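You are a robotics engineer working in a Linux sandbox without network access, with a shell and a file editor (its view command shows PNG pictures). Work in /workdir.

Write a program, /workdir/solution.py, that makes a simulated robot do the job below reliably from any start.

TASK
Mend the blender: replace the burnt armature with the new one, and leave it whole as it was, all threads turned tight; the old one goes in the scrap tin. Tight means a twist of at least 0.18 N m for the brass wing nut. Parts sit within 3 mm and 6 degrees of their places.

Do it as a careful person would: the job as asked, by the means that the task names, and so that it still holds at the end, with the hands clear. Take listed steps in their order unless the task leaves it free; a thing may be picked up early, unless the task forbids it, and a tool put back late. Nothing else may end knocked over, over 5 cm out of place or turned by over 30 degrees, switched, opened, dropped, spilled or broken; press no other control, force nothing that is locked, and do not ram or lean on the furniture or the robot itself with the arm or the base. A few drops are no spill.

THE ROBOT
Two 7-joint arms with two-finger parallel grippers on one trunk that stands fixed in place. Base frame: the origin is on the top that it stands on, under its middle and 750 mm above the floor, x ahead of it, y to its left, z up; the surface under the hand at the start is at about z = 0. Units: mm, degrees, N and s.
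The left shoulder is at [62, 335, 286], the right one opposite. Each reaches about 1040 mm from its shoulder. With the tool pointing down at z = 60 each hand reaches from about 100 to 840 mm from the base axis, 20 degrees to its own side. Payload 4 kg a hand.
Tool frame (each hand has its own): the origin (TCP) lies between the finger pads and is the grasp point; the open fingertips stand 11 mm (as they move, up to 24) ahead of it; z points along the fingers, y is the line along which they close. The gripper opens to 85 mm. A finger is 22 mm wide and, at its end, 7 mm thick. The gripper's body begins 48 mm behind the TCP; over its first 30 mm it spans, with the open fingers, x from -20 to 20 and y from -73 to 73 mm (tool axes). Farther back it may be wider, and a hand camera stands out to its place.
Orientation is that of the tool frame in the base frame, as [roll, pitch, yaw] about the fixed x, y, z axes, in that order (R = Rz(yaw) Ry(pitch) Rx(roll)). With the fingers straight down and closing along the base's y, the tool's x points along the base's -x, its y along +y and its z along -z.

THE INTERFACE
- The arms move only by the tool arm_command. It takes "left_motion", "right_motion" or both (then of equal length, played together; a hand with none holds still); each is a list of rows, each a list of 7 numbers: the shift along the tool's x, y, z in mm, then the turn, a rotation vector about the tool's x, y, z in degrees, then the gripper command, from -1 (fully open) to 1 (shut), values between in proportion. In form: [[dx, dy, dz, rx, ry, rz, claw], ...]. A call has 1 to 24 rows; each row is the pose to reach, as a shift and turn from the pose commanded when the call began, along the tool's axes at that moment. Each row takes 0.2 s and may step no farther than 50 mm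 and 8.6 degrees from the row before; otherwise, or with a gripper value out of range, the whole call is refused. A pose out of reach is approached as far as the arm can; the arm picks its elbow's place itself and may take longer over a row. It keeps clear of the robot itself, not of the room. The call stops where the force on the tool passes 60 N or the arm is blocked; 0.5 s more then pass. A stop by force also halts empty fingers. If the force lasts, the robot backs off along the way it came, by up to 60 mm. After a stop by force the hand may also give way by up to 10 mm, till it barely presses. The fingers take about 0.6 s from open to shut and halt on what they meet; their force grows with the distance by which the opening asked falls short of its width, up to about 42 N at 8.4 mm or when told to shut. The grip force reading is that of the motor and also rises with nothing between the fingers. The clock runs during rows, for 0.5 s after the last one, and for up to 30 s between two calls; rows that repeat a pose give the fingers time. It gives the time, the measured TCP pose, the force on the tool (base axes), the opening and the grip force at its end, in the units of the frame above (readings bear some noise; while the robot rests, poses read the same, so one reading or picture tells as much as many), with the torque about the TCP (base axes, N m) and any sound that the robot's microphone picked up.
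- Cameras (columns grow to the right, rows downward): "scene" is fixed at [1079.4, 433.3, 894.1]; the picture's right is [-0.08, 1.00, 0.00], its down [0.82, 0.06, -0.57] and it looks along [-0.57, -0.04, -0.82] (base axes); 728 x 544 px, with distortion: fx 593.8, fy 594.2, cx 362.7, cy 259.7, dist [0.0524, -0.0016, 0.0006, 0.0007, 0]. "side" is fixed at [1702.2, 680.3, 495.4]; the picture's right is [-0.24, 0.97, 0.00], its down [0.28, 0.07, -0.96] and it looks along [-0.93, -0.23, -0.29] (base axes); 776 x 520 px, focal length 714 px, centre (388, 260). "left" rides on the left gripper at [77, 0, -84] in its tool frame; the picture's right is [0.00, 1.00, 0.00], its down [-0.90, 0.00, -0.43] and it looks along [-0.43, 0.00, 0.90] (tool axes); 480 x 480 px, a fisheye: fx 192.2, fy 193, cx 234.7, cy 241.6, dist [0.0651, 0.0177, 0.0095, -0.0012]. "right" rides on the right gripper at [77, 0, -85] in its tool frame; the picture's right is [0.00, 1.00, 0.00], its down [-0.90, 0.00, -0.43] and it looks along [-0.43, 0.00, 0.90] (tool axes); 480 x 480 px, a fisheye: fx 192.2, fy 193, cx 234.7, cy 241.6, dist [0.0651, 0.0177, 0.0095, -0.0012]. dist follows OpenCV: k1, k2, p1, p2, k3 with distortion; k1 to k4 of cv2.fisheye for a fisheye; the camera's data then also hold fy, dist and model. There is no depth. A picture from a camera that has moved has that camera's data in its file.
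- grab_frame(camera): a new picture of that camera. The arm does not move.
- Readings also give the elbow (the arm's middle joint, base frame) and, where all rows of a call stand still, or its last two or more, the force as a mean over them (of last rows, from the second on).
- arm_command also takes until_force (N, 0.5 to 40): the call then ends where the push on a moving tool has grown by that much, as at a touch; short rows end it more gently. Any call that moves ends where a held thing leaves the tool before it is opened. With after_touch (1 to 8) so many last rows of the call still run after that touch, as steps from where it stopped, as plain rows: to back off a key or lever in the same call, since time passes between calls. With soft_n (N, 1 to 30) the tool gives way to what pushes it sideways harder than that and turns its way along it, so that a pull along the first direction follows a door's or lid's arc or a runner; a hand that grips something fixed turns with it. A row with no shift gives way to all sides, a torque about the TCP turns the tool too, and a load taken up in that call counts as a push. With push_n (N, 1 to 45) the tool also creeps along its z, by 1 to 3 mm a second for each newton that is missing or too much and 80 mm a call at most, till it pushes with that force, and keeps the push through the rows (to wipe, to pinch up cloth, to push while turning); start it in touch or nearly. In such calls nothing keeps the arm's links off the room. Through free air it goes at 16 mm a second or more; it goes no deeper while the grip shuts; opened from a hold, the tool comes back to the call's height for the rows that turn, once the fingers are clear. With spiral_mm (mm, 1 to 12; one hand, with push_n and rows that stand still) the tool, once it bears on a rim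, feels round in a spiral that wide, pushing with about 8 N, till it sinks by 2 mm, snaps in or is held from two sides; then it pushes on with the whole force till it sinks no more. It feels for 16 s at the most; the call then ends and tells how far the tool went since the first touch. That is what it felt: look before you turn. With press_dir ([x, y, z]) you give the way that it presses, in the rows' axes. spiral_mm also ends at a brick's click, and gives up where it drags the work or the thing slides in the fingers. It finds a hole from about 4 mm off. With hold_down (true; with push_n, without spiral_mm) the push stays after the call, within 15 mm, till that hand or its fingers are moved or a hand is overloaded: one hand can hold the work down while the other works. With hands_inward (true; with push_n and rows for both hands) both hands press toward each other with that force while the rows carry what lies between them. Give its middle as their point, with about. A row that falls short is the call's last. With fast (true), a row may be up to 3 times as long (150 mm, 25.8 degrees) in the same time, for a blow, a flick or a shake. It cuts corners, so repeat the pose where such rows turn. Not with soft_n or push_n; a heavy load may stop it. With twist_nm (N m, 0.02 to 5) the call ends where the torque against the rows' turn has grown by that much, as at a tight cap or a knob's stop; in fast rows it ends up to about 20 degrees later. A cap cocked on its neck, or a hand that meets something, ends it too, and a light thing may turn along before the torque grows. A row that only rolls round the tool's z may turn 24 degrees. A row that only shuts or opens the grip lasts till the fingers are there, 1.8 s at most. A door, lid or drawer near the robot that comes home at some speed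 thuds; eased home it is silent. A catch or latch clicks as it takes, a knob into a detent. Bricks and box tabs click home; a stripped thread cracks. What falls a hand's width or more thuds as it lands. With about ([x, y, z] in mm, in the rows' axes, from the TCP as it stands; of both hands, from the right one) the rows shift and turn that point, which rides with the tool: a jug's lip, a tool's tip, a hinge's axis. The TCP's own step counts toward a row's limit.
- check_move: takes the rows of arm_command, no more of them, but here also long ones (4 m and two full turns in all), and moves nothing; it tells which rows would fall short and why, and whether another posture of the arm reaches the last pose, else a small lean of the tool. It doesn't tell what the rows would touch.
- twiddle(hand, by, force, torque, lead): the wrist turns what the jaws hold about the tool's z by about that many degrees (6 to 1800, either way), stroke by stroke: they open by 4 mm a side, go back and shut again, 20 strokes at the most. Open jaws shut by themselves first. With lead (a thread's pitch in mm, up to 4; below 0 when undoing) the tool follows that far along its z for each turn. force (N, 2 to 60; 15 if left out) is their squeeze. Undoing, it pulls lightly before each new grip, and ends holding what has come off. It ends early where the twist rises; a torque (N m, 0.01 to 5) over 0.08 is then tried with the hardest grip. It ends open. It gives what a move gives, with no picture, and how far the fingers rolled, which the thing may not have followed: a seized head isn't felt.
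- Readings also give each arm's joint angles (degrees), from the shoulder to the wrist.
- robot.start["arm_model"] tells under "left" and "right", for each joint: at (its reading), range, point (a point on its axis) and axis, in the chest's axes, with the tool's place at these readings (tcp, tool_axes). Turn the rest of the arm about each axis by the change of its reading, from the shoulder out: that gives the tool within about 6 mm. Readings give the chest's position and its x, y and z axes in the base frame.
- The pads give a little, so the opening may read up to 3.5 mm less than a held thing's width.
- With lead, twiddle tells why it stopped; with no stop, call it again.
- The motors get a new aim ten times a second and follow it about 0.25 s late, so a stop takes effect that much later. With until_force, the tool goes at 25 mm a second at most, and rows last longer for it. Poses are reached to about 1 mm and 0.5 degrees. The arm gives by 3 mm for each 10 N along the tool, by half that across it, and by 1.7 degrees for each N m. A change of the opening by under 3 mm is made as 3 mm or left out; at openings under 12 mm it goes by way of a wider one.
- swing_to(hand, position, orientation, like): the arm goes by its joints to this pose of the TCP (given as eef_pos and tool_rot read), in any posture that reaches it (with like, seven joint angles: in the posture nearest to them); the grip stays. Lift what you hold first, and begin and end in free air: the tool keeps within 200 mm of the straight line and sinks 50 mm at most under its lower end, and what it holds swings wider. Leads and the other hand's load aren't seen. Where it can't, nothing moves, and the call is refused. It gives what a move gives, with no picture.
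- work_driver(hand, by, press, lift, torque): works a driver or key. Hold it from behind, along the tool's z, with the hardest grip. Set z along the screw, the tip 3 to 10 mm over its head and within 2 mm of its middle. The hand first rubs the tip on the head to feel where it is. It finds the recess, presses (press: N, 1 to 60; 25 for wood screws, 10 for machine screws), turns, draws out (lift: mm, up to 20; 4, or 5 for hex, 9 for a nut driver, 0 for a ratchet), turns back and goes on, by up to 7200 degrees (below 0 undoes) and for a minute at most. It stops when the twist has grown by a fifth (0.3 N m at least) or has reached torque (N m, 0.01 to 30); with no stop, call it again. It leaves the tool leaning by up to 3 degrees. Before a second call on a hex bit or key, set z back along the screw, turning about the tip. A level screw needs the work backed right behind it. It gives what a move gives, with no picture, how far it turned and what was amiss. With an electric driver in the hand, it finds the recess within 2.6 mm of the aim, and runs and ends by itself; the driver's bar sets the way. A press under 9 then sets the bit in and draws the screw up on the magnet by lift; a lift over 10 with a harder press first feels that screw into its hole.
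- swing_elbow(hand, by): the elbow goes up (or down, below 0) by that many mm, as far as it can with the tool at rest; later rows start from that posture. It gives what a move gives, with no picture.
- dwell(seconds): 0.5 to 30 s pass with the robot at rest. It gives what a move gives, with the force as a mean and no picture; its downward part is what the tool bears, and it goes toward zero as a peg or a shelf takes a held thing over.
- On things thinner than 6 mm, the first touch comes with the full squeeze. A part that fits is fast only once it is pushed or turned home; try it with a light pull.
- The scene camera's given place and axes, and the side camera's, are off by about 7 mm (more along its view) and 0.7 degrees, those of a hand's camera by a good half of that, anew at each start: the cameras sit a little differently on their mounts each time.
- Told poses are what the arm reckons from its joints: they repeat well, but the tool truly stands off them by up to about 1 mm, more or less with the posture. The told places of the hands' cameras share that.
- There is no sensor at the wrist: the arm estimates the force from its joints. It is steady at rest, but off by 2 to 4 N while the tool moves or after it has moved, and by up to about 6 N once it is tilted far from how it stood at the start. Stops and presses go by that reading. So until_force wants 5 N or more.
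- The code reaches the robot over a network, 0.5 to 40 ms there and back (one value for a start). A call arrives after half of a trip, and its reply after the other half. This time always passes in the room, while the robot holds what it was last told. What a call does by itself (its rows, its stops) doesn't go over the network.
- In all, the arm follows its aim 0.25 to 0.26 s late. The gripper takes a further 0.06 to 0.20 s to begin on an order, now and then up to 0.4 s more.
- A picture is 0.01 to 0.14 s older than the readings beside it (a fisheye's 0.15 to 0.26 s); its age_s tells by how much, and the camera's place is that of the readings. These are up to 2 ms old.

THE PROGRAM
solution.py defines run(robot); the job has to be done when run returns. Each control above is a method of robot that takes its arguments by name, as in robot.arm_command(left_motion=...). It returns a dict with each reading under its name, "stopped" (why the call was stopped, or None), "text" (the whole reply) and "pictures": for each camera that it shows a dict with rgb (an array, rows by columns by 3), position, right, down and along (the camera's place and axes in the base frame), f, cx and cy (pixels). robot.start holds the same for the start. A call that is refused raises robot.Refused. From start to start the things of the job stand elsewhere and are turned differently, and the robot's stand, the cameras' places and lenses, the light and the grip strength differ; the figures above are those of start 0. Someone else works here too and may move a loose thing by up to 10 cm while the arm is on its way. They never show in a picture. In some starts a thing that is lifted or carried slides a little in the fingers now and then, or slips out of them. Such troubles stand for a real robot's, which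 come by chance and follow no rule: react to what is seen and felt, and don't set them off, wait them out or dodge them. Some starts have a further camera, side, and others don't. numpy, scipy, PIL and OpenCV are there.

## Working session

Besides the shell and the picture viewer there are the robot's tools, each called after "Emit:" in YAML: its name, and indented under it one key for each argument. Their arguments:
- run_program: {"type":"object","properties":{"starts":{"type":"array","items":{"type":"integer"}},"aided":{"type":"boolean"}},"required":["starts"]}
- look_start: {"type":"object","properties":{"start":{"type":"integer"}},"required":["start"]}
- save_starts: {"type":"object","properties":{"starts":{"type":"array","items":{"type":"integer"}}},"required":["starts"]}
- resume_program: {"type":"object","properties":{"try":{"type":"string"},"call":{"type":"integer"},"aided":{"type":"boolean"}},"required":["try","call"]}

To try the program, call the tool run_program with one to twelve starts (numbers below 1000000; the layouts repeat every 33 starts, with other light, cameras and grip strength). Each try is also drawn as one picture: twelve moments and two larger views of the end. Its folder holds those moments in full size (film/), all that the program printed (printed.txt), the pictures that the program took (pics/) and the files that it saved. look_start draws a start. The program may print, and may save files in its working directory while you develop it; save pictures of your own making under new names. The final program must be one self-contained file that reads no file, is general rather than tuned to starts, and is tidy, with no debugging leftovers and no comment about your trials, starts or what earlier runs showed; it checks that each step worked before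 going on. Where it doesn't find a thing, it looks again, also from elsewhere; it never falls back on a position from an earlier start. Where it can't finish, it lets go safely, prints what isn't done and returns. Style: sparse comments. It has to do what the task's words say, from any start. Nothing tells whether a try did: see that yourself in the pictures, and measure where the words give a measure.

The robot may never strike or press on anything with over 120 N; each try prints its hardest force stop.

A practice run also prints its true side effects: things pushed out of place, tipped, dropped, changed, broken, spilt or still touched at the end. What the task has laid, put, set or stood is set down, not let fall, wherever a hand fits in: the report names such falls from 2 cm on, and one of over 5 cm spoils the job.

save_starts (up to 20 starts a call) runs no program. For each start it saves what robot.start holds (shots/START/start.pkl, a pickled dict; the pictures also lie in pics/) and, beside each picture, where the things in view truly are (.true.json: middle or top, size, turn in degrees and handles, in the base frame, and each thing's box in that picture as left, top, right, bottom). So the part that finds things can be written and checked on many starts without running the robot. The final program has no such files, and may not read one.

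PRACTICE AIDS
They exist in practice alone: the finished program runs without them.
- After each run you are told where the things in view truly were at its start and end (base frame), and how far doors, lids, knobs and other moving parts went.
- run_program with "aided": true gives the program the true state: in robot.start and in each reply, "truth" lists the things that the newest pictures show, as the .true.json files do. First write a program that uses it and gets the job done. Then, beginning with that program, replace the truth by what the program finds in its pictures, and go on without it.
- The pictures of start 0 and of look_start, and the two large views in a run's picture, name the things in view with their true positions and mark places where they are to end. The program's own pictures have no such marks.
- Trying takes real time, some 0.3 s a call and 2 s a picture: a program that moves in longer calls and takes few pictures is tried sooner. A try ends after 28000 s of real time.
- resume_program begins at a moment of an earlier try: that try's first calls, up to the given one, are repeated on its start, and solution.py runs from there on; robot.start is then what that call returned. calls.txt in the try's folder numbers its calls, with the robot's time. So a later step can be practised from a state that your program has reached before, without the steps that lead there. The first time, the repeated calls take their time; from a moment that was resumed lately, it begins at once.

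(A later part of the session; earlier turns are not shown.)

```bash
cd /workdir && sed -n '/take_off jar/,$p' runs/015_start17/log.txt | cut -c1-150 | head -50; echo; grep -v -E '^ *[0-9.]+ +\. ' runs/015_start16/log.txt | cut -c1-140 | head -120; sed -n '/insert jar/,$p' runs/015_start16/log.txt | cut -c1-150
```

```text
  44.8  > take_off jar coupler
  45.9   . #34 arm_c [521.3 310.2 199.9] y-182 F [-0.1  1.9 -0.4] Tz 0.06 w 48.3 
  48.5   . #35 arm_c [594.7 494.7 200.1] y-135 F [ 0.5  0.1 -0.9] Tz 0.02 w 48.3 
  49.4    . #36 arm_c [594.7 494.8 200. ] y-135 F [ 0.4  0.1 -1.1] Tz 0.01 w 48.3 
  49.4    . pic 10
  49.4   = check_motor  True
  51.5   . #38 arm_c [594.3 495.3 169.5] y-135 F [ 0.2  1.5 -1.2] Tz -0.02 w 48.3 
  53.1   . #39 arm_c [594.3 495.2 169.5] y-135 F [ 0.2  1.4 -0.8] Tz -0.01 w 32.7 
  56.6   . #40 arm_c [594.7 495.  193.9] y-135 F [-0.9  0.7 -1.4] Tz -0.06 w 32.7 
  57.4   . #41 arm_c [594.7 494.7 199.2] y-135 F [-0.5  1.1 -0.5] Tz -0.06 w 32.7 
  57.4   > park jar coupler
  57.4    = free_spot jar coupler [-135.3 -225.3  -45.3 -315.3   44.7] [0. 0. 0.] ([654.5 394.9   0. ],-225.27)
  60.7    . #42 arm_c [654.8 395.  199.8] y-225 F [-1.   1.9  0.8] Tz 0.0 w 32.7 
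  61.6     . #43 arm_c [654.8 395.  200.1] y-225 F [-1.   1.8  0.7] Tz 0.0 w 32.7 
  61.6     . pic 11
  61.6    = is_bare [654.5 394.9   0. ] 17 True
  63.2    . #45 arm_c [654.9 394.5  86.3] y-225 F [1.3 0.4 0.1] Tz -0.01 w 32.7 
  65.3    . #46 arm_c [654.4 394.9  46.3] y-225 F [0.6 1.1 0. ] Tz 0.16 w 32.7 
  66.2     . #47 arm_c [654.4 394.8  46.4] y-225 F [ 0.5  1.  -0.2] Tz 0.16 w 32.7 
  66.2     . pic 12
  66.2    = seen_in_hand jar coupler 0.00 (5.23,0.00)
  68.1    . #49 arm_c [655.5 395.1  35.8] y-225 F [-0.1  0.4  0.7] Tz 0.02 w 32.7 STOP
  69.4    . #50 arm_c [655.1 394.8  35.8] y-225 F [-0.3  0.4  0.5] Tz 0.09 w 32.7 STOP
  69.4    = free_spot jar coupler [-135.3 -225.3  -45.3 -315.3   44.7] [0. 0. 0.] ([454.5 509.9   0. ],-225.27)
  73.6    . #51 arm_c [454.2 509.8 200.1] y-225 F [1.4 1.4 0. ] Tz -0.03 w 32.7 
  74.4     . #52 swing [454.3 509.8 199.9] y-225 F [ 1.1  1.2 -0.1] Tz -0.04 w 32.7 
  75.3     . #53 arm_c [454.5 509.7 200. ] y-225 F [ 1.1  1.2 -0.1] Tz -0.03 w 32.7 
  75.3     . pic 13
  75.3    = is_bare [454.5 509.9   0. ] 17 True
  76.9    . #55 arm_c [454.  510.   85.8] y-225 F [ 0.6  1.3 -2. ] Tz -0.06 w 32.7 
  79.0    . #56 arm_c [454.  510.   45.9] y-225 F [-0.8  0.4 -0.7] Tz 0.03 w 32.7 
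  79.9     . #57 arm_c [454.4 510.   46.5] y-225 F [-0.8  0.4 -0.2] Tz 0.05 w 32.7 
  79.9     . pic 14
  79.9    = seen_in_hand jar coupler 0.00 (5.80,0.00)
  81.8    . #59 arm_c [454.7 509.8  35.7] y-225 F [-0.8  0.5 -0.1] Tz 0.02 w 32.7 STOP
  83.0    . #60 arm_c [454.7 509.9  35.6] y-225 F [-0.9  1.2 -0.4] Tz 0.13 w 32.7 STOP
  83.0    = free_spot jar coupler [-135.3 -225.3  -45.3 -315.3   44.7] [0. 0. 0.] ([484.5 404.9   0. ],-45.27)
  88.3    . #61 arm_c [476.5 431.9 200.2] y-92 F [ 0.2  1.1 -1.1] Tz 0.03 w 32.7 
  90.2    . #62 arm_c [484.4 404.9 199.6] y-45 F [-0.6  1.2 -1.7] Tz -0.05 w 32.7 
  91.0     . #63 swing [484.6 405.1 199.9] y-45 F [-0.2  0.6 -1.8] Tz 0.03 w 32.7 
  92.0     . #64 arm_c [484.4 405.1 199.7] y-45 F [-0.2  0.5 -1.7] Tz 0.04 w 32.7 
  92.0     . pic 15
  92.0    = is_bare [484.5 404.9   0. ] 17 True
  93.7    . #66 arm_c [483.8 405.1  86.5] y-45 F [ 0.9  1.2 -1.2] Tz -0.07 w 32.7 
  95.8    . #67 arm_c [484.5 405.   45.9] y-45 F [ 0.2  0.8 -0.9] Tz 0.2 w 32.7 
  96.7     . #68 arm_c [484.6 404.9  46.3] y-45 F [ 0.2  0.6 -0.9] Tz 0.2 w 32.7 
  96.7     . pic 16
  96.7    = seen_in_hand jar coupler 0.00 (5.94,0.00)
  98.5    . #70 arm_c [484.6 404.9  35.3] y-45 F [-0.2  0.5  0.8] Tz 0.02 w 32.7 STOP
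  99.6    . #71 arm_c [484.9 404.9  35.3] y-45 F [-0.7  0.7  0.4] Tz 0.02 w 32.7 STOP

   0.0  > find_motor 
   3.0   = locate bluish [590. 515.   0.] 60 1.50 <0.81 [587. 515.   0.] 46.0>
   3.0   = locate bluish [510. 425.   0.] 60 1.50 <0.29 [538.5 495.5   0. ] 136.0>
   3.0   = locate bluish [630. 400.   0.] 60 1.50 <0.15 [603.  470.5   0. ] 134.0>
   3.0   = locate bluish [590. 500.   0.] 60 1.50 <0.84 [597.5 506.    0. ] 46.0>
   3.0   = locate bluish [505. 415.   0.] 60 1.50 <0.35 [571.  482.5   0. ] 44.0>
   3.0   = locate bluish [625. 385.   0.] 60 1.50 <0.23 [647.5 434.5   0. ] 142.0>
   3.0   = locate bluish [600. 485.   0.] 60 1.50 <0.81 [601.5 492.5   0. ] 44.0>
   3.0   = locate bluish [495. 425.   0.] 60 1.50 <0.23 [553.5 444.5   0. ] 46.0>
   3.0   = locate bluish [595. 605.   0.] 60 1.50 <0.16 [640. 605.   0.] 28.0>
   3.0   = locate bluish [595. 500.   0.] 60 1.50 <0.87 [593.5 494.    0. ] 44.0>
   3.0   = locate bluish [715. 500.   0.] 60 1.50 <0.17 [644.5 476.    0. ] 138.0>
   3.0   = locate bluish [645. 210.   0.] 60 1.50 <0.35 [636. 204.   0.] 44.0>
   3.0   > measure_motor <0.54 [593.5 494.    0. ] 44.0>
   9.7    = locate bluish [593.5 494.    0. ] 120 1.50 <0.69 [599.5 483.5   0. ] 44.0>
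  21.1    = locate bluish [599.5 483.5   0. ] 30 1 <0.64 [602.5 484.5   0. ] 44.0>
  21.1    = locate bluish [599.5 483.5   0. ] 30 1 <0.62 [589.5 485.5   0. ] 44.0>
  21.1    = locate bluish [599.5 483.5   0. ] 30 1 <0.65 [589.5 502.5   0. ] 44.0>
  21.1    = locate bluish [599.5 483.5   0. ] 30 1 <0.64 [601.5 502.5   0. ] 42.0>
  34.4    = locate brass_on_steel [571.4 469.9 124. ] 5 0.25 <0.67 [570.2 468.9 124. ] 44.0>
  34.4    = locate brass_on_steel [571.4 469.9 124. ] 5 0.25 <0.63 [572.7 469.2 124. ] 43.0>
  34.4    = locate brass_on_steel [619.9 517.6 124. ] 5 0.25 <0.57 [620.7 516.6 124. ] 45.0>
  34.4    = locate brass_on_steel [619.9 517.6 124. ] 5 0.25 <0.64 [620.4 517.8 124. ] 44.5>
  34.4    = locate brass_on_steel [571.4 469.9 124. ] 5 0.25 <0.63 [569.4 471.2 124. ] 45.0>
  34.4    = locate brass_on_steel [619.9 517.6 124. ] 5 0.25 <0.64 [617.9 518.8 124. ] 43.5>
  34.4    = locate brass_on_steel [571.2 469.7 124. ] 3 0.25 <0.67 [571.  469.7 124. ] 44.0>
  34.4    = locate brass_on_steel [571.2 469.7 124. ] 3 0.25 <0.63 [571.7 470.  124. ] 45.0>
  34.4    = locate brass_on_steel [619.3 517.8 124. ] 3 0.25 <0.58 [619.6 517.8 124. ] 45.5>
  34.4    = locate brass_on_steel [619.3 517.8 124. ] 3 0.25 <0.65 [619.3 517.3 124. ] 44.5>
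  34.4    = locate brass_on_steel [571.2 469.7 124. ] 3 0.25 <0.64 [570.7 470.  124. ] 45.0>
  34.4    = locate brass_on_steel [619.3 517.8 124. ] 3 0.25 <0.64 [618.8 518.  124. ] 45.0>
  34.4   = measure_motor True
  34.4   MOTOR <0.23 [595.3 493.8   0. ] 225.0> [-0.99, -1.69, -17.03, 0.27, 0.15, -0.72]
  34.4  > find_tin 
  34.4   = search dull [595.3 493.8   0. ] 360 2 (<0.87 [773.3 657.8   0. ] 44.0>,<0.73 [813.3 113.8   0. ] 18.0>,<0.64 [787.3 673.8   0. ] 
  34.4  > find new armature
  34.4   = search copper [595.3 493.8  10. ] 360 1 (<0.59 [473.3 245.8  10. ] 0.0>,<0.51 [771.3 864.8  10. ] 0.0>,<0.42 [829.3 864.8  10. ] 
  47.2   = locate copper [473.3 245.8  10. ] 15 0.50 <0.89 [472.8 242.8  10. ] 0.0>
  47.2  > take_off jar coupler
  52.8   = check_motor  True
  60.8   > park jar coupler
  60.8    = free_spot jar coupler [225. 135. 315.  45. 405.] [0. 0. 0.] ([655.3 393.8   0. ],135.02)
  65.0    = is_bare [655.3 393.8   0. ] 17 True
  69.5    = seen_in_hand jar coupler 0.00 (1.70,0.00)
  73.6  > take_off water slinger
  79.8   = check_motor  True
  85.6   > park water slinger
  85.6    = free_spot water slinger [225. 135. 315.  45. 405.] [0. 0. 0.] ([460.3 508.8   0. ],135.02)
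  89.9    = is_bare [460.3 508.8   0. ] 14 True
  94.4    = seen_in_hand water slinger 0.00 (0.99,0.00)
  98.6  > take_off first wing nut
 105.8   = check_motor  True
 105.8   > unscrew first wing nut
 110.3     = check_motor  True
 111.2     = locate brass_on_steel [571.2 469.7 124. ] 3 0.25 <0.31 [570.  469.2 124. ] 46.0>
 111.2    = wings first wing nut 0.00 46.00
 223.3   = unscrew True
 225.0   > park first wing nut
 225.0    = free_spot first wing nut [247.5 157.5 337.5  67.5 427.5] [0. 0. 0.] ([500.3 403.8   0. ],67.52)
 231.9    = is_bare [500.3 403.8   0. ] 14 True
 236.5    = seen_in_hand first wing nut 22.50 (1.68,8.00)
 240.9  > take_off second wing nut
 248.9   = check_motor  True
 248.9   > unscrew second wing nut
 251.3     = check_motor  True
 252.2     = locate brass_on_steel [619.3 517.8 124. ] 3 0.25 <0.62 [619.3 518.3 124. ] 45.5>
 252.2    = wings second wing nut 0.00 45.50
 366.6   = unscrew True
 368.3   > park second wing nut
 368.3    = free_spot second wing nut [247.5 157.5 337.5  67.5 427.5] [0. 0. 0.] ([555.3 353.8   0. ],67.52)
 375.3    = is_bare [555.3 353.8   0. ] 14 True
 379.8    = seen_in_hand second wing nut 22.50 (4.30,2.00)
 384.0  > take_off top bracket
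 393.2   = check_motor  True
 400.9   > park top bracket
 400.9    = free_spot top bracket [225. 135. 315.  45. 405.] [0. 0. 0.] ([400.3 428.8   0. ],225.02)
 404.6    = is_bare [400.3 428.8   0. ] 45 True
 409.1    = seen_in_hand top bracket 0.00 (2.12,-0.50)
 413.8  > take_off cooling fan
 420.1   = check_motor  True
 427.3   > park cooling fan
 427.3    = free_spot cooling fan [225. 135. 315.  45. 405.] [0. 0. 0.] ([445.3 348.8   0. ],225.02)
 430.9    = is_bare [445.3 348.8   0. ] 24 True
 435.5    = seen_in_hand cooling fan 0.00 (1.27,0.00)
 439.6  > take_off burnt armature
 445.4   = check_motor  True
 454.2   > scrap burnt armature
 454.2    = plan_scrap burnt armature (-181.00,224.00,[ -0.6 -32.    0. ],[722.1 658.7 108.3])
 458.4     = locate dull [773.3 657.8   0. ] 25 1 <0.87 [774.3 657.8   0. ] 46.0>
 458.4    = tin_stands  True
 463.3     = locate dull [773.3 657.8   0. ] 25 1 <0.80 [774.3 656.8   0. ] 44.0>
 463.3    = tin_stands  True
 468.6  > put_on new armature
 468.6   > pick new armature
 468.6    = plan_grip new armature (225.02,[-0. -0.  0.])
 476.1    = locate copper [472.8 242.8  10. ] 12 0.25 <0.79 [472.3 243.3  10. ] 0.0>
 483.6   = pick (0.00,0.00)
 488.6   = check_motor  True
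 488.6   > insert new armature [595.3 493.8 145. ]
 497.0   = insert True
 499.5  > put_on cooling fan
 499.5   > pick cooling fan
 499.5    = plan_grip cooling fan (225.02,[ 0. -0.  0.])
 505.3    = locate cream [445.3 348.8   0. ] 12 0.25 <0.91 [446.8 349.5   0. ] 0.0>
 511.3    = seen_in_hand cooling fan -0.00 (1.98,0.00)
 511.3   = pick (0.71,0.00)
 516.0   = check_motor  True
 516.0   > insert cooling fan [594.8 493.3 130. ]
 523.0   = insert True
 525.7  > put_on top bracket
 525.7   > pick top bracket
 525.7    = plan_grip top bracket (225.02,[ 0. -0.  0.])
 531.0    = locate grey [400.3 428.8   0. ] 12 0.25 <0.92 [401.3 430.    0. ] 45.5>
 537.7    = seen_in_hand top bracket -0.00 (3.11,-0.50)
 537.7   = pick (0.99,-0.50)
 543.4   = check_motor  True
 543.4   > insert top bracket [594.6 493.  140. ]
 551.5   = insert True
 553.4  > put_on second wing nut
 553.4   > pick second wing nut
 980.5   > insert jar coupler [595.2 493.7 169.5]
 981.5    . #538 arm_c [594.7 493.4 190.8] y-135 F [ 0.9  0.7 -0.4] Tz -0.13 w 35.7 
 983.8    . #539 arm_c [595.8 494.  174.7] y-135 F [0.8 0.2 1.7] Tz 0.09 w 35.7 STOP
 985.4    . #540 arm_c [596.  493.6 164.6] y-135 F [-0.7 -1.   6.5] Tz 0.11 w 35.7 
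 985.4   = insert False
 985.4   > park jar coupler
 985.4    = free_spot jar coupler [225. 135. 315.  45. 405.] [0. 0. 0.] ([655.3 393.8   0. ],135.02)
 988.9    . #541 arm_c [655.6 393.9 200.3] y-225 F [-1.6  0.8 -0.8] Tz -0.03 w 36.9 
 989.8     . #542 swing [655.4 393.5 200.3] y-225 F [-0.4  1.4 -0.9] Tz -0.1 w 36.9 
 990.7     . #543 arm_c [655.4 393.7 200.4] y-225 F [-0.4  1.5 -0.9] Tz -0.09 w 36.9 
 990.7     . pic 62
 990.7    = is_bare [655.3 393.8   0. ] 17 True
 992.2    . #545 arm_c [655.4 393.6  86.5] y-225 F [ 0.3 -1.5  0. ] Tz -0.03 w 36.9 
 994.3    . #546 arm_c [655.5 393.5  46.3] y-225 F [ 0.  -0.9 -1.1] Tz 0.07 w 36.9 
 996.4    . #547 arm_c [655.1 394.   22.7] y-225 F [ 0.5  2.5 -1.3] Tz 0.1 w 36.9 
 998.0    . #548 arm_c [655.1 393.7  57.9] y-225 F [0.7 1.3 0.4] Tz -0.22 w 48.0 
 998.0   > pick jar coupler
 998.0    = plan_grip jar coupler (135.02,[ 0. -0.  0.])
 998.7    . #549 arm_c [655.2 393.9  57.4] y-225 F [0.7 1.3 0.4] Tz -0.22 w 48.0 
1001.8    . #550 arm_c [655.6 393.9  61.8] y-225 F [ 0.1  0.8 -0.3] Tz -0.12 w 48.0 
1002.7    . #551 arm_c [655.3 393.9  61.8] y-225 F [ 0.   0.9 -0.8] Tz -0.13 w 48.0 
1002.7    . pic 63
1002.7    = locate black [655.3 393.8   0. ] 12 0.25 <0.87 [655.3 392.5   0. ] 0.0>
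1003.6    . #553 arm_c [653.9 393.4  61.4] y-225 F [ 0.1  1.1 -0.4] Tz -0.13 w 48.0 
1005.8    . #554 arm_c [654.  393.6  26.1] y-225 F [-0.6  0.8  1.2] Tz 0.16 w 48.0 
1007.2    . #555 arm_c [654.  393.6  27. ] y-225 F [-0.2  0.8  1.2] Tz 0.07 w 32.7 
1008.2    . #556 arm_c [654.2 394.   46.8] y-225 F [0.1 1.  0.8] Tz -0.18 w 32.7 
1009.1     . #557 arm_c [654.  394.   46.4] y-225 F [0.1 0.9 0.9] Tz -0.17 w 32.7 
1009.1     . pic 64
1009.1    = seen_in_hand jar coupler -0.00 (2.40,0.00)
1009.1   = pick (0.71,0.00)
1013.7   . #559 arm_c [595.2 493.6 199.9] y-135 F [-0.4  0.1 -0.1] Tz -0.01 w 32.7 
1014.6    . #560 arm_c [595.2 493.5 199.9] y-135 F [-0.4  0.1 -0.1] Tz 0.0 w 32.7 
1014.6    . pic 65
1014.6   = check_motor  True
1014.6   > insert jar coupler [594.8 493.3 169.5]
1015.6    . #562 arm_c [595.  493.4 190.6] y-135 F [-1.8  0.4  0.6] Tz -0.03 w 32.7 
1017.6    . #563 arm_c [595.2 493.4 178. ] y-135 F [-1.3  1.7  0.1] Tz 0.03 w 32.7 STOP
1019.3    . #564 arm_c [596.  494.  170.6] y-135 F [-3.1  0.1 13.4] Tz 0.09 w 32.7 
1019.3   = insert True
1021.6   . #565 arm_c [594.7 493.6 200.8] y-135 F [-0.3  0.4  0.1] Tz -0.28 w 48.0 
1021.6   > press_home jar coupler
1022.4    . #566 arm_c [595.4 494.1 212.9] y-135 F [-0.2  0.2 -0.8] Tz -0.14 w 48.0 
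1023.3    . #567 swing [595.2 494.  212.6] y-135 F [-0.5  0.   0.3] Tz -0.14 w 48.0 
1024.6    . #568 arm_c [595.4 494.1 212.4] y-135 F [-0.3  1.4  1.5] Tz 0.02 w 0.0 
1029.9    . #569 arm_c [595.9 494.1 192.4] y-135 F [-4.1 -4.  24.5] Tz 0.0 w 0.0 
1031.0    . #570 arm_c [595.9 494.1 192.4] y-135 F [-4.1 -4.  24.5] Tz -0.01 w 0.0 
1032.5    . #571 arm_c [595.1 493.7 213.1] y-135 F [-0.9  0.1 -1.5] Tz -0.07 w 0.0 
1037.9    . #572 arm_c [596.3 494.4 192.3] y-135 F [-3.8  0.9 18.3] Tz -0.04 w 0.0 
1039.8    . #573 arm_c [596.8 495.1 192.2] y-135 F [-4.1 -0.5 30.8] Tz -0.06 w 0.0 
1041.5    . #574 arm_c [595.5 493.9 213.5] y-135 F [-0.1 -1.2 -0.2] Tz -0.06 w 0.0 
1041.5   EXC press_home Stuck('the jar coupler stands 2 mm proud of its seat')
1041.5  EXC put_on Stuck('the jar coupler stands 2 mm proud of its seat')
1041.5  > withdraw 
1042.4   . #575 arm_c [595.5 493.7 212.3] y-135 F [-0.4 -1.  -0.5] Tz -0.04 w 9.9 
1044.1   . #576 arm_c [595.4 493.6 300.4] y-135 F [0.9 0.3 0.1] Tz -0.19 w 9.9 
```

```bash
cd /workdir && wc -l dev/main.py && sed -n 1,420p dev/main.py
```

```text
1068 dev/main.py
"""Replaces the burnt armature of a blender motor, with the left arm and its hand camera."""

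from collections import namedtuple

import cv2
import numpy as np
from scipy import ndimage
from scipy.optimize import least_squares
from scipy.spatial.transform import Rotation

UP = np.array([0.0, 0.0, 1.0])
UPRIGHT = np.zeros(3)
SHOULDER = np.array([60.0, 330.0, 286.0])
HAND_LENGTH = 309.5
WRIST_REACH = 712
SURVEY_Z = 340
HOVER_Z = 200
CARRY_Z = 166
CELL = 5
PITCH = 1.0
THREAD = 6.0
WING_LEAD = 22.5  # the fingers then lie on flats of the nut's hub and against its wings
TIGHT_NM = 0.55  # well over the 0.18 N m asked, as the wrist's estimate is rough


class Stuck(Exception):
    """A step can't be done."""


class Slipped(Exception):
    """The held part has left the fingers."""


# Geometry

def turn(yaw):
    return Rotation.from_euler('z', yaw, degrees=True).as_matrix()


def heading(yaw):
    return turn(yaw)[:, 0]


def bearing(vector):
    return np.degrees(np.arctan2(vector[1], vector[0]))


def nearest(angle, to, period):
    return angle + period * round((to - angle) / period)


def apart(a, b):
    return np.linalg.norm((a - b)[..., :2], axis=-1)


def at_height(point, z):
    return np.array([point[0], point[1], z], float)


def leaning(toward, by):
    return np.cross(UP, heading(toward)) * by


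def tool_axes(yaw, lean=UPRIGHT):
    return Rotation.from_rotvec(lean, degrees=True).as_matrix() @ turn(yaw) @ np.diag([-1.0, 1.0, -1.0])


def fingertip(opening):
    return np.sqrt(55 ** 2 - (opening / 2 - 7) ** 2) - 31


def in_reach(tcp, axes):
    return np.linalg.norm(tcp - HAND_LENGTH * axes[:, 2] - SHOULDER) < WRIST_REACH


def grid(centre, cells, step):
    ticks = np.arange(-cells, cells + 1) * step
    return centre + np.stack([*np.meshgrid(ticks, ticks), np.zeros((len(ticks), len(ticks)))], -1)


def box(xs, ys, zs):
    return np.array([[x, y, z] for x in xs for y in ys for z in zs], float)


def slab(x, y, low, high):
    return box((-x, x), (-y, y), (low, high))


def drum(radius, low, high, x=0):
    return np.array([at_height(radius * heading(a), z) + [x, 0, 0] for a in range(0, 360, 15) for z in (low, high)])


def underside(opening):
    """Points on the fingers, the gripper's body and its cameras, in the tool frame."""
    y, z = opening / 2, fingertip(opening)
    half = np.r_[box((-11, 0, 11), (y, y + 7), (z,)),
                 box((-13, 0, 13), (y + 16,), (z - 15,)),
                 box((-18, 0, 18), (y + 28,), (z - 38,)),
                 box((-20, 0, 20), (y / 2 + 48,), (-30,)),
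                 box((-20, 0, 20), np.linspace(0, 73, 6), (-48,)),
                 box((-45, 45, 62, 79, 96), (0, 16), (-72,)),
                 box((-45, 45, 65, 85, 105), (0, 25, 50), (-135,))]
    return np.r_[half, half * [1, -1, 1]]


# Colours, from log ratios that are zero on the bench's wood: red R/G, yellow G/B, bright G

def ramp(x, none, full):
    return np.clip((x - none) / (full - none), 0, 1).astype('f4')


def wood(red, yellow, bright):
    return ramp(np.hypot(red, yellow), 0.2, 0.1)


def paper(red, yellow, bright):
    return ramp(red + yellow, -0.15, -0.3) * ramp(bright, 0, 0.1)


def blue(red, yellow, bright):
    return ramp(2 * red + yellow, -0.75, -1.0)


def bluish(red, yellow, bright):
    return ramp(red + yellow, -0.25, -0.7)


def grey(red, yellow, bright):
    return ramp(red + yellow, -0.1, -0.3) * (1 - blue(red, yellow, bright))


def dull(red, yellow, bright):
    return grey(red, yellow, bright) * ramp(bright, 0.3, 0.1)


def cream(red, yellow, bright):
    return grey(red, yellow, bright) * ramp(bright, -0.5, -0.2)


def black(red, yellow, bright):
    return ramp(red + yellow + bright, -0.6, -1.2) * ramp(red + yellow, -0.05, -0.2)


def pale(red, yellow, bright):
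    return ramp(2 * red + yellow + bright, -1.6, 0)


def brass(red, yellow, bright):
    return ramp(yellow, 0.05, 0.3) * ramp(red, 0.35, 0.2)


def brass_on_steel(red, yellow, bright):
    return ramp(yellow, -0.15, 0.35) * ramp(red, 0.35, 0.2)


def scarlet(red, yellow, bright):
    return ramp(red, 0.2, 0.7) * ramp(yellow, 0.25, 0.05)


def copper(red, yellow, bright):
    return ramp(red + yellow, 0.2, 0.6) * ramp(yellow, -0.05, 0.1)


# The things: a look is a colour and convex pieces, drawn in order, with a margin that lacks the colour

SOLID, HOLE, EITHER = 1, 2, 3
Look = namedtuple('Look', 'colour margin symmetry pieces')
WING_NUT = [(drum(6.6, 0, 8), SOLID)] + [(box((5 * s, 13.7 * s), (-1.6, 1.6), (5, 13.2)), SOLID) for s in (-1, 1)]
PLATE = Look(bluish, 12, 180, [(slab(75, 55, 0, 8), SOLID), (slab(46, 35, 8, 84), EITHER),
                               (slab(48, 13, 84, 138), EITHER), (drum(17, 130, 165), EITHER)])
BOLT = Look(pale, 3.5, 0, [(drum(4.8, 8, 10), SOLID)])
FITTED_NUT = Look(brass_on_steel, 3.5, 180, WING_NUT + [(drum(2.8, 8, 13), HOLE)])
TIN = Look(dull, 8, 90, [(slab(40, 40, 0, 80), EITHER), (slab(40, 40, 60, 80), SOLID)])
BOLTS = box((-64, 64), (-44, 44), (0,))
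STUD_X = 34
TIN_FLOOR = 4

# seat: height of the part's foot on the motor; grip: height of the TCP over that foot
Kind = namedtuple('Kind', 'seat grip width opening radius height look')
COUPLER = Kind(143, 26.5, 32.8, 48, 17, 24, Look(black, 4, 0, [(drum(15.8, 0, 19.2), SOLID)]))
SLINGER = Kind(132.7, 25.5, 27.2, 42, 14, 10, Look(scarlet, 4, 0, [(drum(14, 0, 9.5), SOLID), (drum(5, 10, 10), EITHER)]))
NUT = Kind(124, 26.5, 12.9, 22, 14, 15, Look(brass, 4, 180, WING_NUT + [(drum(3, 8, 8), EITHER)]))
BRACKET = Kind(84, 56, 26, 42, 45, 49, Look(grey, 4, 180, [
    (drum(7, 0, 36, STUD_X), EITHER), (drum(7, 0, 36, -STUD_X), EITHER),
    (slab(43, 13, 38, 40), SOLID), (drum(12, 40, 49), SOLID)]))
FAN = Kind(96, 34, 16.8, 34, 24, 19, Look(cream, 4, 0, [(drum(23.5, 0, 3), SOLID), (drum(8.5, 0, 19), EITHER)]))
ARMATURE = Kind(22, 123, 8, 30, 21, 136, Look(copper, 4, 0, [
    (drum(21, 20, 56), EITHER), (drum(17.5, 62, 68), SOLID), (drum(13, 74, 74), EITHER),
    (drum(6, 75, 76), HOLE), (drum(4, 76, 136), EITHER)]))
BLOCK_FLOOR = 10

Sighting = namedtuple('Sighting', 'score place yaw')


class Part:
    def __init__(self, name, kind, offset=0):
        self.name, self.kind, self.offset = name, kind, offset
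        self.place = None
        self.yaw = 0.0
        self.bias = 0.0  # where along the tool's x it is seen while held as it came off the motor


class View:
    """A picture with its camera; mount corrects the camera's given place and axes."""

    def __init__(self, picture, mount=(0,) * 6):
        self.picture, self.mount = picture, np.array(mount, float)
        light = np.log(picture['rgb'].astype('f4') + 6)
        some = cv2.resize(light, None, fx=0.25, fy=0.25, interpolation=cv2.INTER_AREA).reshape(-1, 3)
        some = some[some.mean(1) >= np.percentile(some.mean(1), 35)]
        warmth = some[:, 0] - some[:, 2]
        cut = np.percentile(warmth, [10, 95]).mean()
        for _ in range(5):
            cut = (np.median(warmth[warmth >= cut]) + np.median(warmth[warmth <= cut])) / 2
        bench = some[warmth >= cut]
        self.light = light - np.median(bench - bench[:, 1:2], 0) - np.median(bench[:, 1])
        self.clear = np.ones(light.shape[:2], 'f4')
        if picture.get('model') == 'fisheye':
            rows, columns = np.indices(self.clear.shape)
            self.clear[np.hypot(columns - picture['cx'], rows - picture['cy']) > len(light) / 2 - 10] = 0

    def camera(self, mount=None):
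        mount = self.mount if mount is None else mount
        axes = np.c_[self.picture['right'], self.picture['down'], self.picture['along']]
        tilt = Rotation.from_rotvec(mount[3:], degrees=True).as_matrix()
        return self.picture['position'] + axes @ mount[:3], axes @ tilt

    def pixels(self, points, mount=None):
        picture = self.picture
        eye, axes = self.camera(mount)
        rays = (points - eye) @ axes
        radius = np.hypot(rays[..., 0], rays[..., 1]) + 1e-9
        angle = np.arctan2(radius, rays[..., 2])
        bend = list(picture.get('dist', ()))
        if picture.get('model') != 'fisheye':
            angle, bend = np.tan(np.minimum(angle, 0.9)), bend[:2]
        scale = angle * np.polyval(bend[::-1] + [1], angle ** 2) / radius
        focal = [picture['f'], picture.get('fy', picture['f'])]
        return rays[..., :2] * scale[..., None] * focal + [picture['cx'], picture['cy']]

    def hide(self, points):
        cv2.fillConvexPoly(self.clear, cv2.convexHull(np.int32(self.pixels(points) * 16)), 0, shift=4)

    def sample(self, colour, points):
        """How much each point has of the colour, and whether it is in clear sight."""
        pixels = self.pixels(points).astype('f4')
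        r, g, b = cv2.split(cv2.remap(self.light, pixels, None, cv2.INTER_CUBIC))
        return colour(r - g, g - b, g), cv2.remap(self.clear, pixels, None, cv2.INTER_LINEAR)

    def match(self, look, place, yaws, reach, step):
        """Where within reach of the place, and at which of the yaws, the outline fits best."""
        eye = self.camera()[0]
        solids = [piece for piece, role in look.pieces if role == SOLID]
        middle = place + UP * np.mean([piece[:, 2].mean() for piece in solids])

        def cast(piece, yaw):
            rays = place + piece @ turn(yaw).T - eye
            return (eye + rays * (middle[2] - eye[2]) / rays[:, 2:] - middle)[:, :2] / step

        half = int(max(np.abs(cast(piece, yaw)).max() for piece in solids for yaw in yaws) + look.margin / step + 4)
        slack = round(reach / step)
        amount, clear = self.sample(look.colour, grid(middle, half + slack, step))
        scores = []
        for yaw in yaws:
            roles = np.zeros((2 * half + 1,) * 2, 'u1')
            for piece, role in look.pieces:
                cv2.fillConvexPoly(roles, cv2.convexHull(np.int32((cast(piece, yaw) + half) * 16 + 0.5)), role, shift=4)
            inside = roles == SOLID
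            gap = cv2.distanceTransform(np.uint8(~inside), cv2.DIST_L2, 5) * step
            score = -1
            for zone, wanted in ((inside, amount), (~inside & (gap <= look.margin) & (roles != EITHER), 1 - amount)):
                weight = cv2.GaussianBlur(np.float32(zone / max(zone.sum(), 1)), (0, 0), 0.4 / step)
                in_sight = np.maximum(cv2.matchTemplate(clear, weight, cv2.TM_CCORR), 0.4)
                score = score + cv2.matchTemplate(wanted * clear, weight, cv2.TM_CCORR) / in_sight
            scores.append(score)
        k, row, column = np.unravel_index(np.argmax(scores), np.shape(scores))
        return Sighting(float(scores[k][row, column]), place + np.array([column - slack, row - slack, 0]) * step, yaws[k])

    def locate(self, look, place, reach, step):
        rough = self.match(look, place, range(0, look.symmetry or 1, 10), reach, 3 * step)
        yaws = rough.yaw + (np.arange(-8, 8.1, min(2 * step, 2)) if look.symmetry else np.zeros(1))
        return self.match(look, rough.place, yaws, 8 * step, step)

    def search(self, look, centre, reach, step):
        """Likely places over a wide area, best first."""
        tiles = grid(centre, round(reach / 60), 60).reshape(-1, 3)
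        rough = [self.match(look, tile, range(0, look.symmetry or 1, 15), 32, 2 * step) for tile in tiles]
        found = [self.locate(look, one.place, 12, step) for one in rough if one.score > 0.15]
        distinct = []
        for one in sorted(found, key=lambda one: -one.score):
            if one.score > 0.25 and all(apart(one.place, other.place) > 20 for other in distinct):
                distinct.append(one)
        return distinct


def motor_candidates(view):
    """Blue patches within reach that have wood all round them."""
    cells = grid(at_height(SHOULDER, 8), 170, CELL)
    radius = apart(grid(UPRIGHT, 24, CELL), UPRIGHT)
    merit = np.float32(apart(cells, SHOULDER) < WRIST_REACH)
    for colour, ring in ((blue, (radius > 30) & (radius < 85)), (wood, (radius > 95) & (radius < 120))):
        merit *= cv2.filter2D(np.prod(view.sample(colour, cells), 0), -1, ring / ring.sum())
    found = []
    for _ in range(3):
        spot = cells.reshape(-1, 3)[merit.argmax()]
        one = view.locate(PLATE, at_height(spot, 0), 60, 1.5)
        found.append(one._replace(score=one.score * np.sqrt(max(merit.max(), 0))))
        merit[apart(cells, spot) < 120] = 0
    return found


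def hidden(eye, point, height, x, y):
    crossing = point + (eye - point) * (height - point[2]) / (eye[2] - point[2])
    return abs(crossing[0]) < x and abs(crossing[1]) < y


def motor_marks(view, motor, reach, nuts=()):
    """The plate's bolts and the fitted nuts, each as (view, point on the motor, pixel)."""
    eye = (view.camera()[0] - motor.place) @ turn(motor.yaw)
    marks = []
    for point in BOLTS:
        if not hidden(eye, point + 9 * UP, 84, 49, 40):
            one = view.match(BOLT, motor.place + turn(motor.yaw) @ point, [0], reach, 0.2)
            if one.score > 0.1:
                marks.append((view, point + 9 * UP, view.pixels(one.place + 9 * UP)))
    for nut in nuts:
        point = np.array([nut.offset, 0, NUT.seat])
        if eye[2] < 320 and not hidden(eye, point + 5 * UP, 160, 26, 26):
            one = view.locate(FITTED_NUT, motor.place + turn(motor.yaw) @ point, reach, 0.25)
            if one.score > 0.25:
                marks.append((view, point + 8 * UP, view.pixels(one.place + 8 * UP)))
    return marks


def adjust(marks, motor, mount, trust):
    """Fits the motor's pose and the camera's mount to the marks; the score is the misfit in pixels."""
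    def misfit(x):
        errors = [view.pixels(at_height(x, 0) + turn(x[2]) @ point, x[3:]) - pixel for view, point, pixel in marks]
        return np.concatenate(errors + [(x[3:] - mount) * np.repeat([0.05, 0.4], 3) * trust])

    fit = least_squares(misfit, np.r_[motor.place[:2], motor.yaw, mount], loss='soft_l1', f_scale=0.5)
    spread = np.median(np.abs(fit.fun[:-6])) if len(marks) >= 5 else np.inf
    return Sighting(spread, at_height(fit.x, 0), fit.x[2]), fit.x[3:]


class Bench:
    """A map round the motor: where the wood is bare and how high the leaflet may stand."""

    def __init__(self, centre, views):
        self.cells = grid(centre, 110, CELL)
        wooden, white = (np.max([np.prod(view.sample(colour, self.cells), 0) for view in views], 0) > 0.5
                         for colour in (wood, paper))
        patches = ndimage.label(ndimage.binary_opening(wooden, iterations=3))[0]
        self.bare = patches == 1 + np.bincount(patches.ravel(), minlength=2)[1:].argmax()
        self.top = ndimage.binary_closing(self.bare, iterations=14)
        sheet = ndimage.binary_dilation(ndimage.binary_opening(white, iterations=6), iterations=20, mask=~self.bare)
        self.ground = np.minimum(4 * CELL * ndimage.distance_transform_edt(sheet), 270)

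    def read(self, layer, points):
        index = np.clip(np.int32(np.round((points - self.cells[0, 0]) / CELL)), 0, len(layer) - 1)
        return layer[index[..., 1], index[..., 0]]

    def heights(self, solids):
        heights = self.ground.copy()
        for points in solids:
            footprint = np.zeros(heights.shape, 'u1')
            outline = np.int32((points - self.cells[0, 0])[:, :2] / CELL * 16)
            cv2.fillConvexPoly(footprint, cv2.convexHull(outline), 1, shift=4)
            heights = np.maximum(heights, footprint * float(points[:, 2].max()))
        return heights

    def admits(self, heights, tcp, axes, opening):
        points = tcp + underside(opening) @ axes.T
        below = self.read(heights, points)
        return bool(np.all((below < 1) | (points[:, 2] > below + 3)))


def widened(heights, by):
    return ndimage.maximum_filter(heights, footprint=apart(grid(UPRIGHT, by // CELL, CELL), UPRIGHT) <= by + 1)


Aim = namedtuple('Aim', 'at yaw lean opening')


class Arm:
    """The left arm, led by poses in the base frame; the yaw runs on unwrapped, like the wrist."""

    def __init__(self, robot):
        self.robot, self.reply = robot, robot.start
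        self.commanded_axes = self.axes
        self.aim = Aim(self.position, self.read('tool_rot')[2] + 180, UPRIGHT, 85)
        self.first_middle = self.aim.yaw + self.read('joint angles')[6]
        self.load = None
        self.adrift = True

    def read(self, name):
        return np.array(self.reply['left_' + name], float)

    @property
    def position(self):
        return self.read('eef_pos')

    @property
    def axes(self):
        return Rotation.from_euler('xyz', self.read('tool_rot'), degrees=True).as_matrix()

    def middle(self, place):
        """The yaw at which the wrist is in the middle of its range over that place."""
        return nearest(bearing(SHOULDER - place), self.first_middle, 360)

    @staticmethod
    def leg(start, step=25, spin=8, hold=0, **changes):
        end = start._replace(**changes)
        swing = abs(end.yaw - start.yaw) + np.linalg.norm(end.lean - start.lean)
        count = max(1, int(np.ceil(max(np.linalg.norm(end.at - start.at) / step, swing / spin) - 1e-6)))
        return [Aim(*(a + (b - a) * k / count for a, b in zip(start[:3], end[:3])), end.opening)
                for k in range(1, count + 1)] + [end] * hold

    def go(self, until_force=None, twist_nm=None, **leg):
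        return self.play([leg], until_force=until_force, twist_nm=twist_nm)
```

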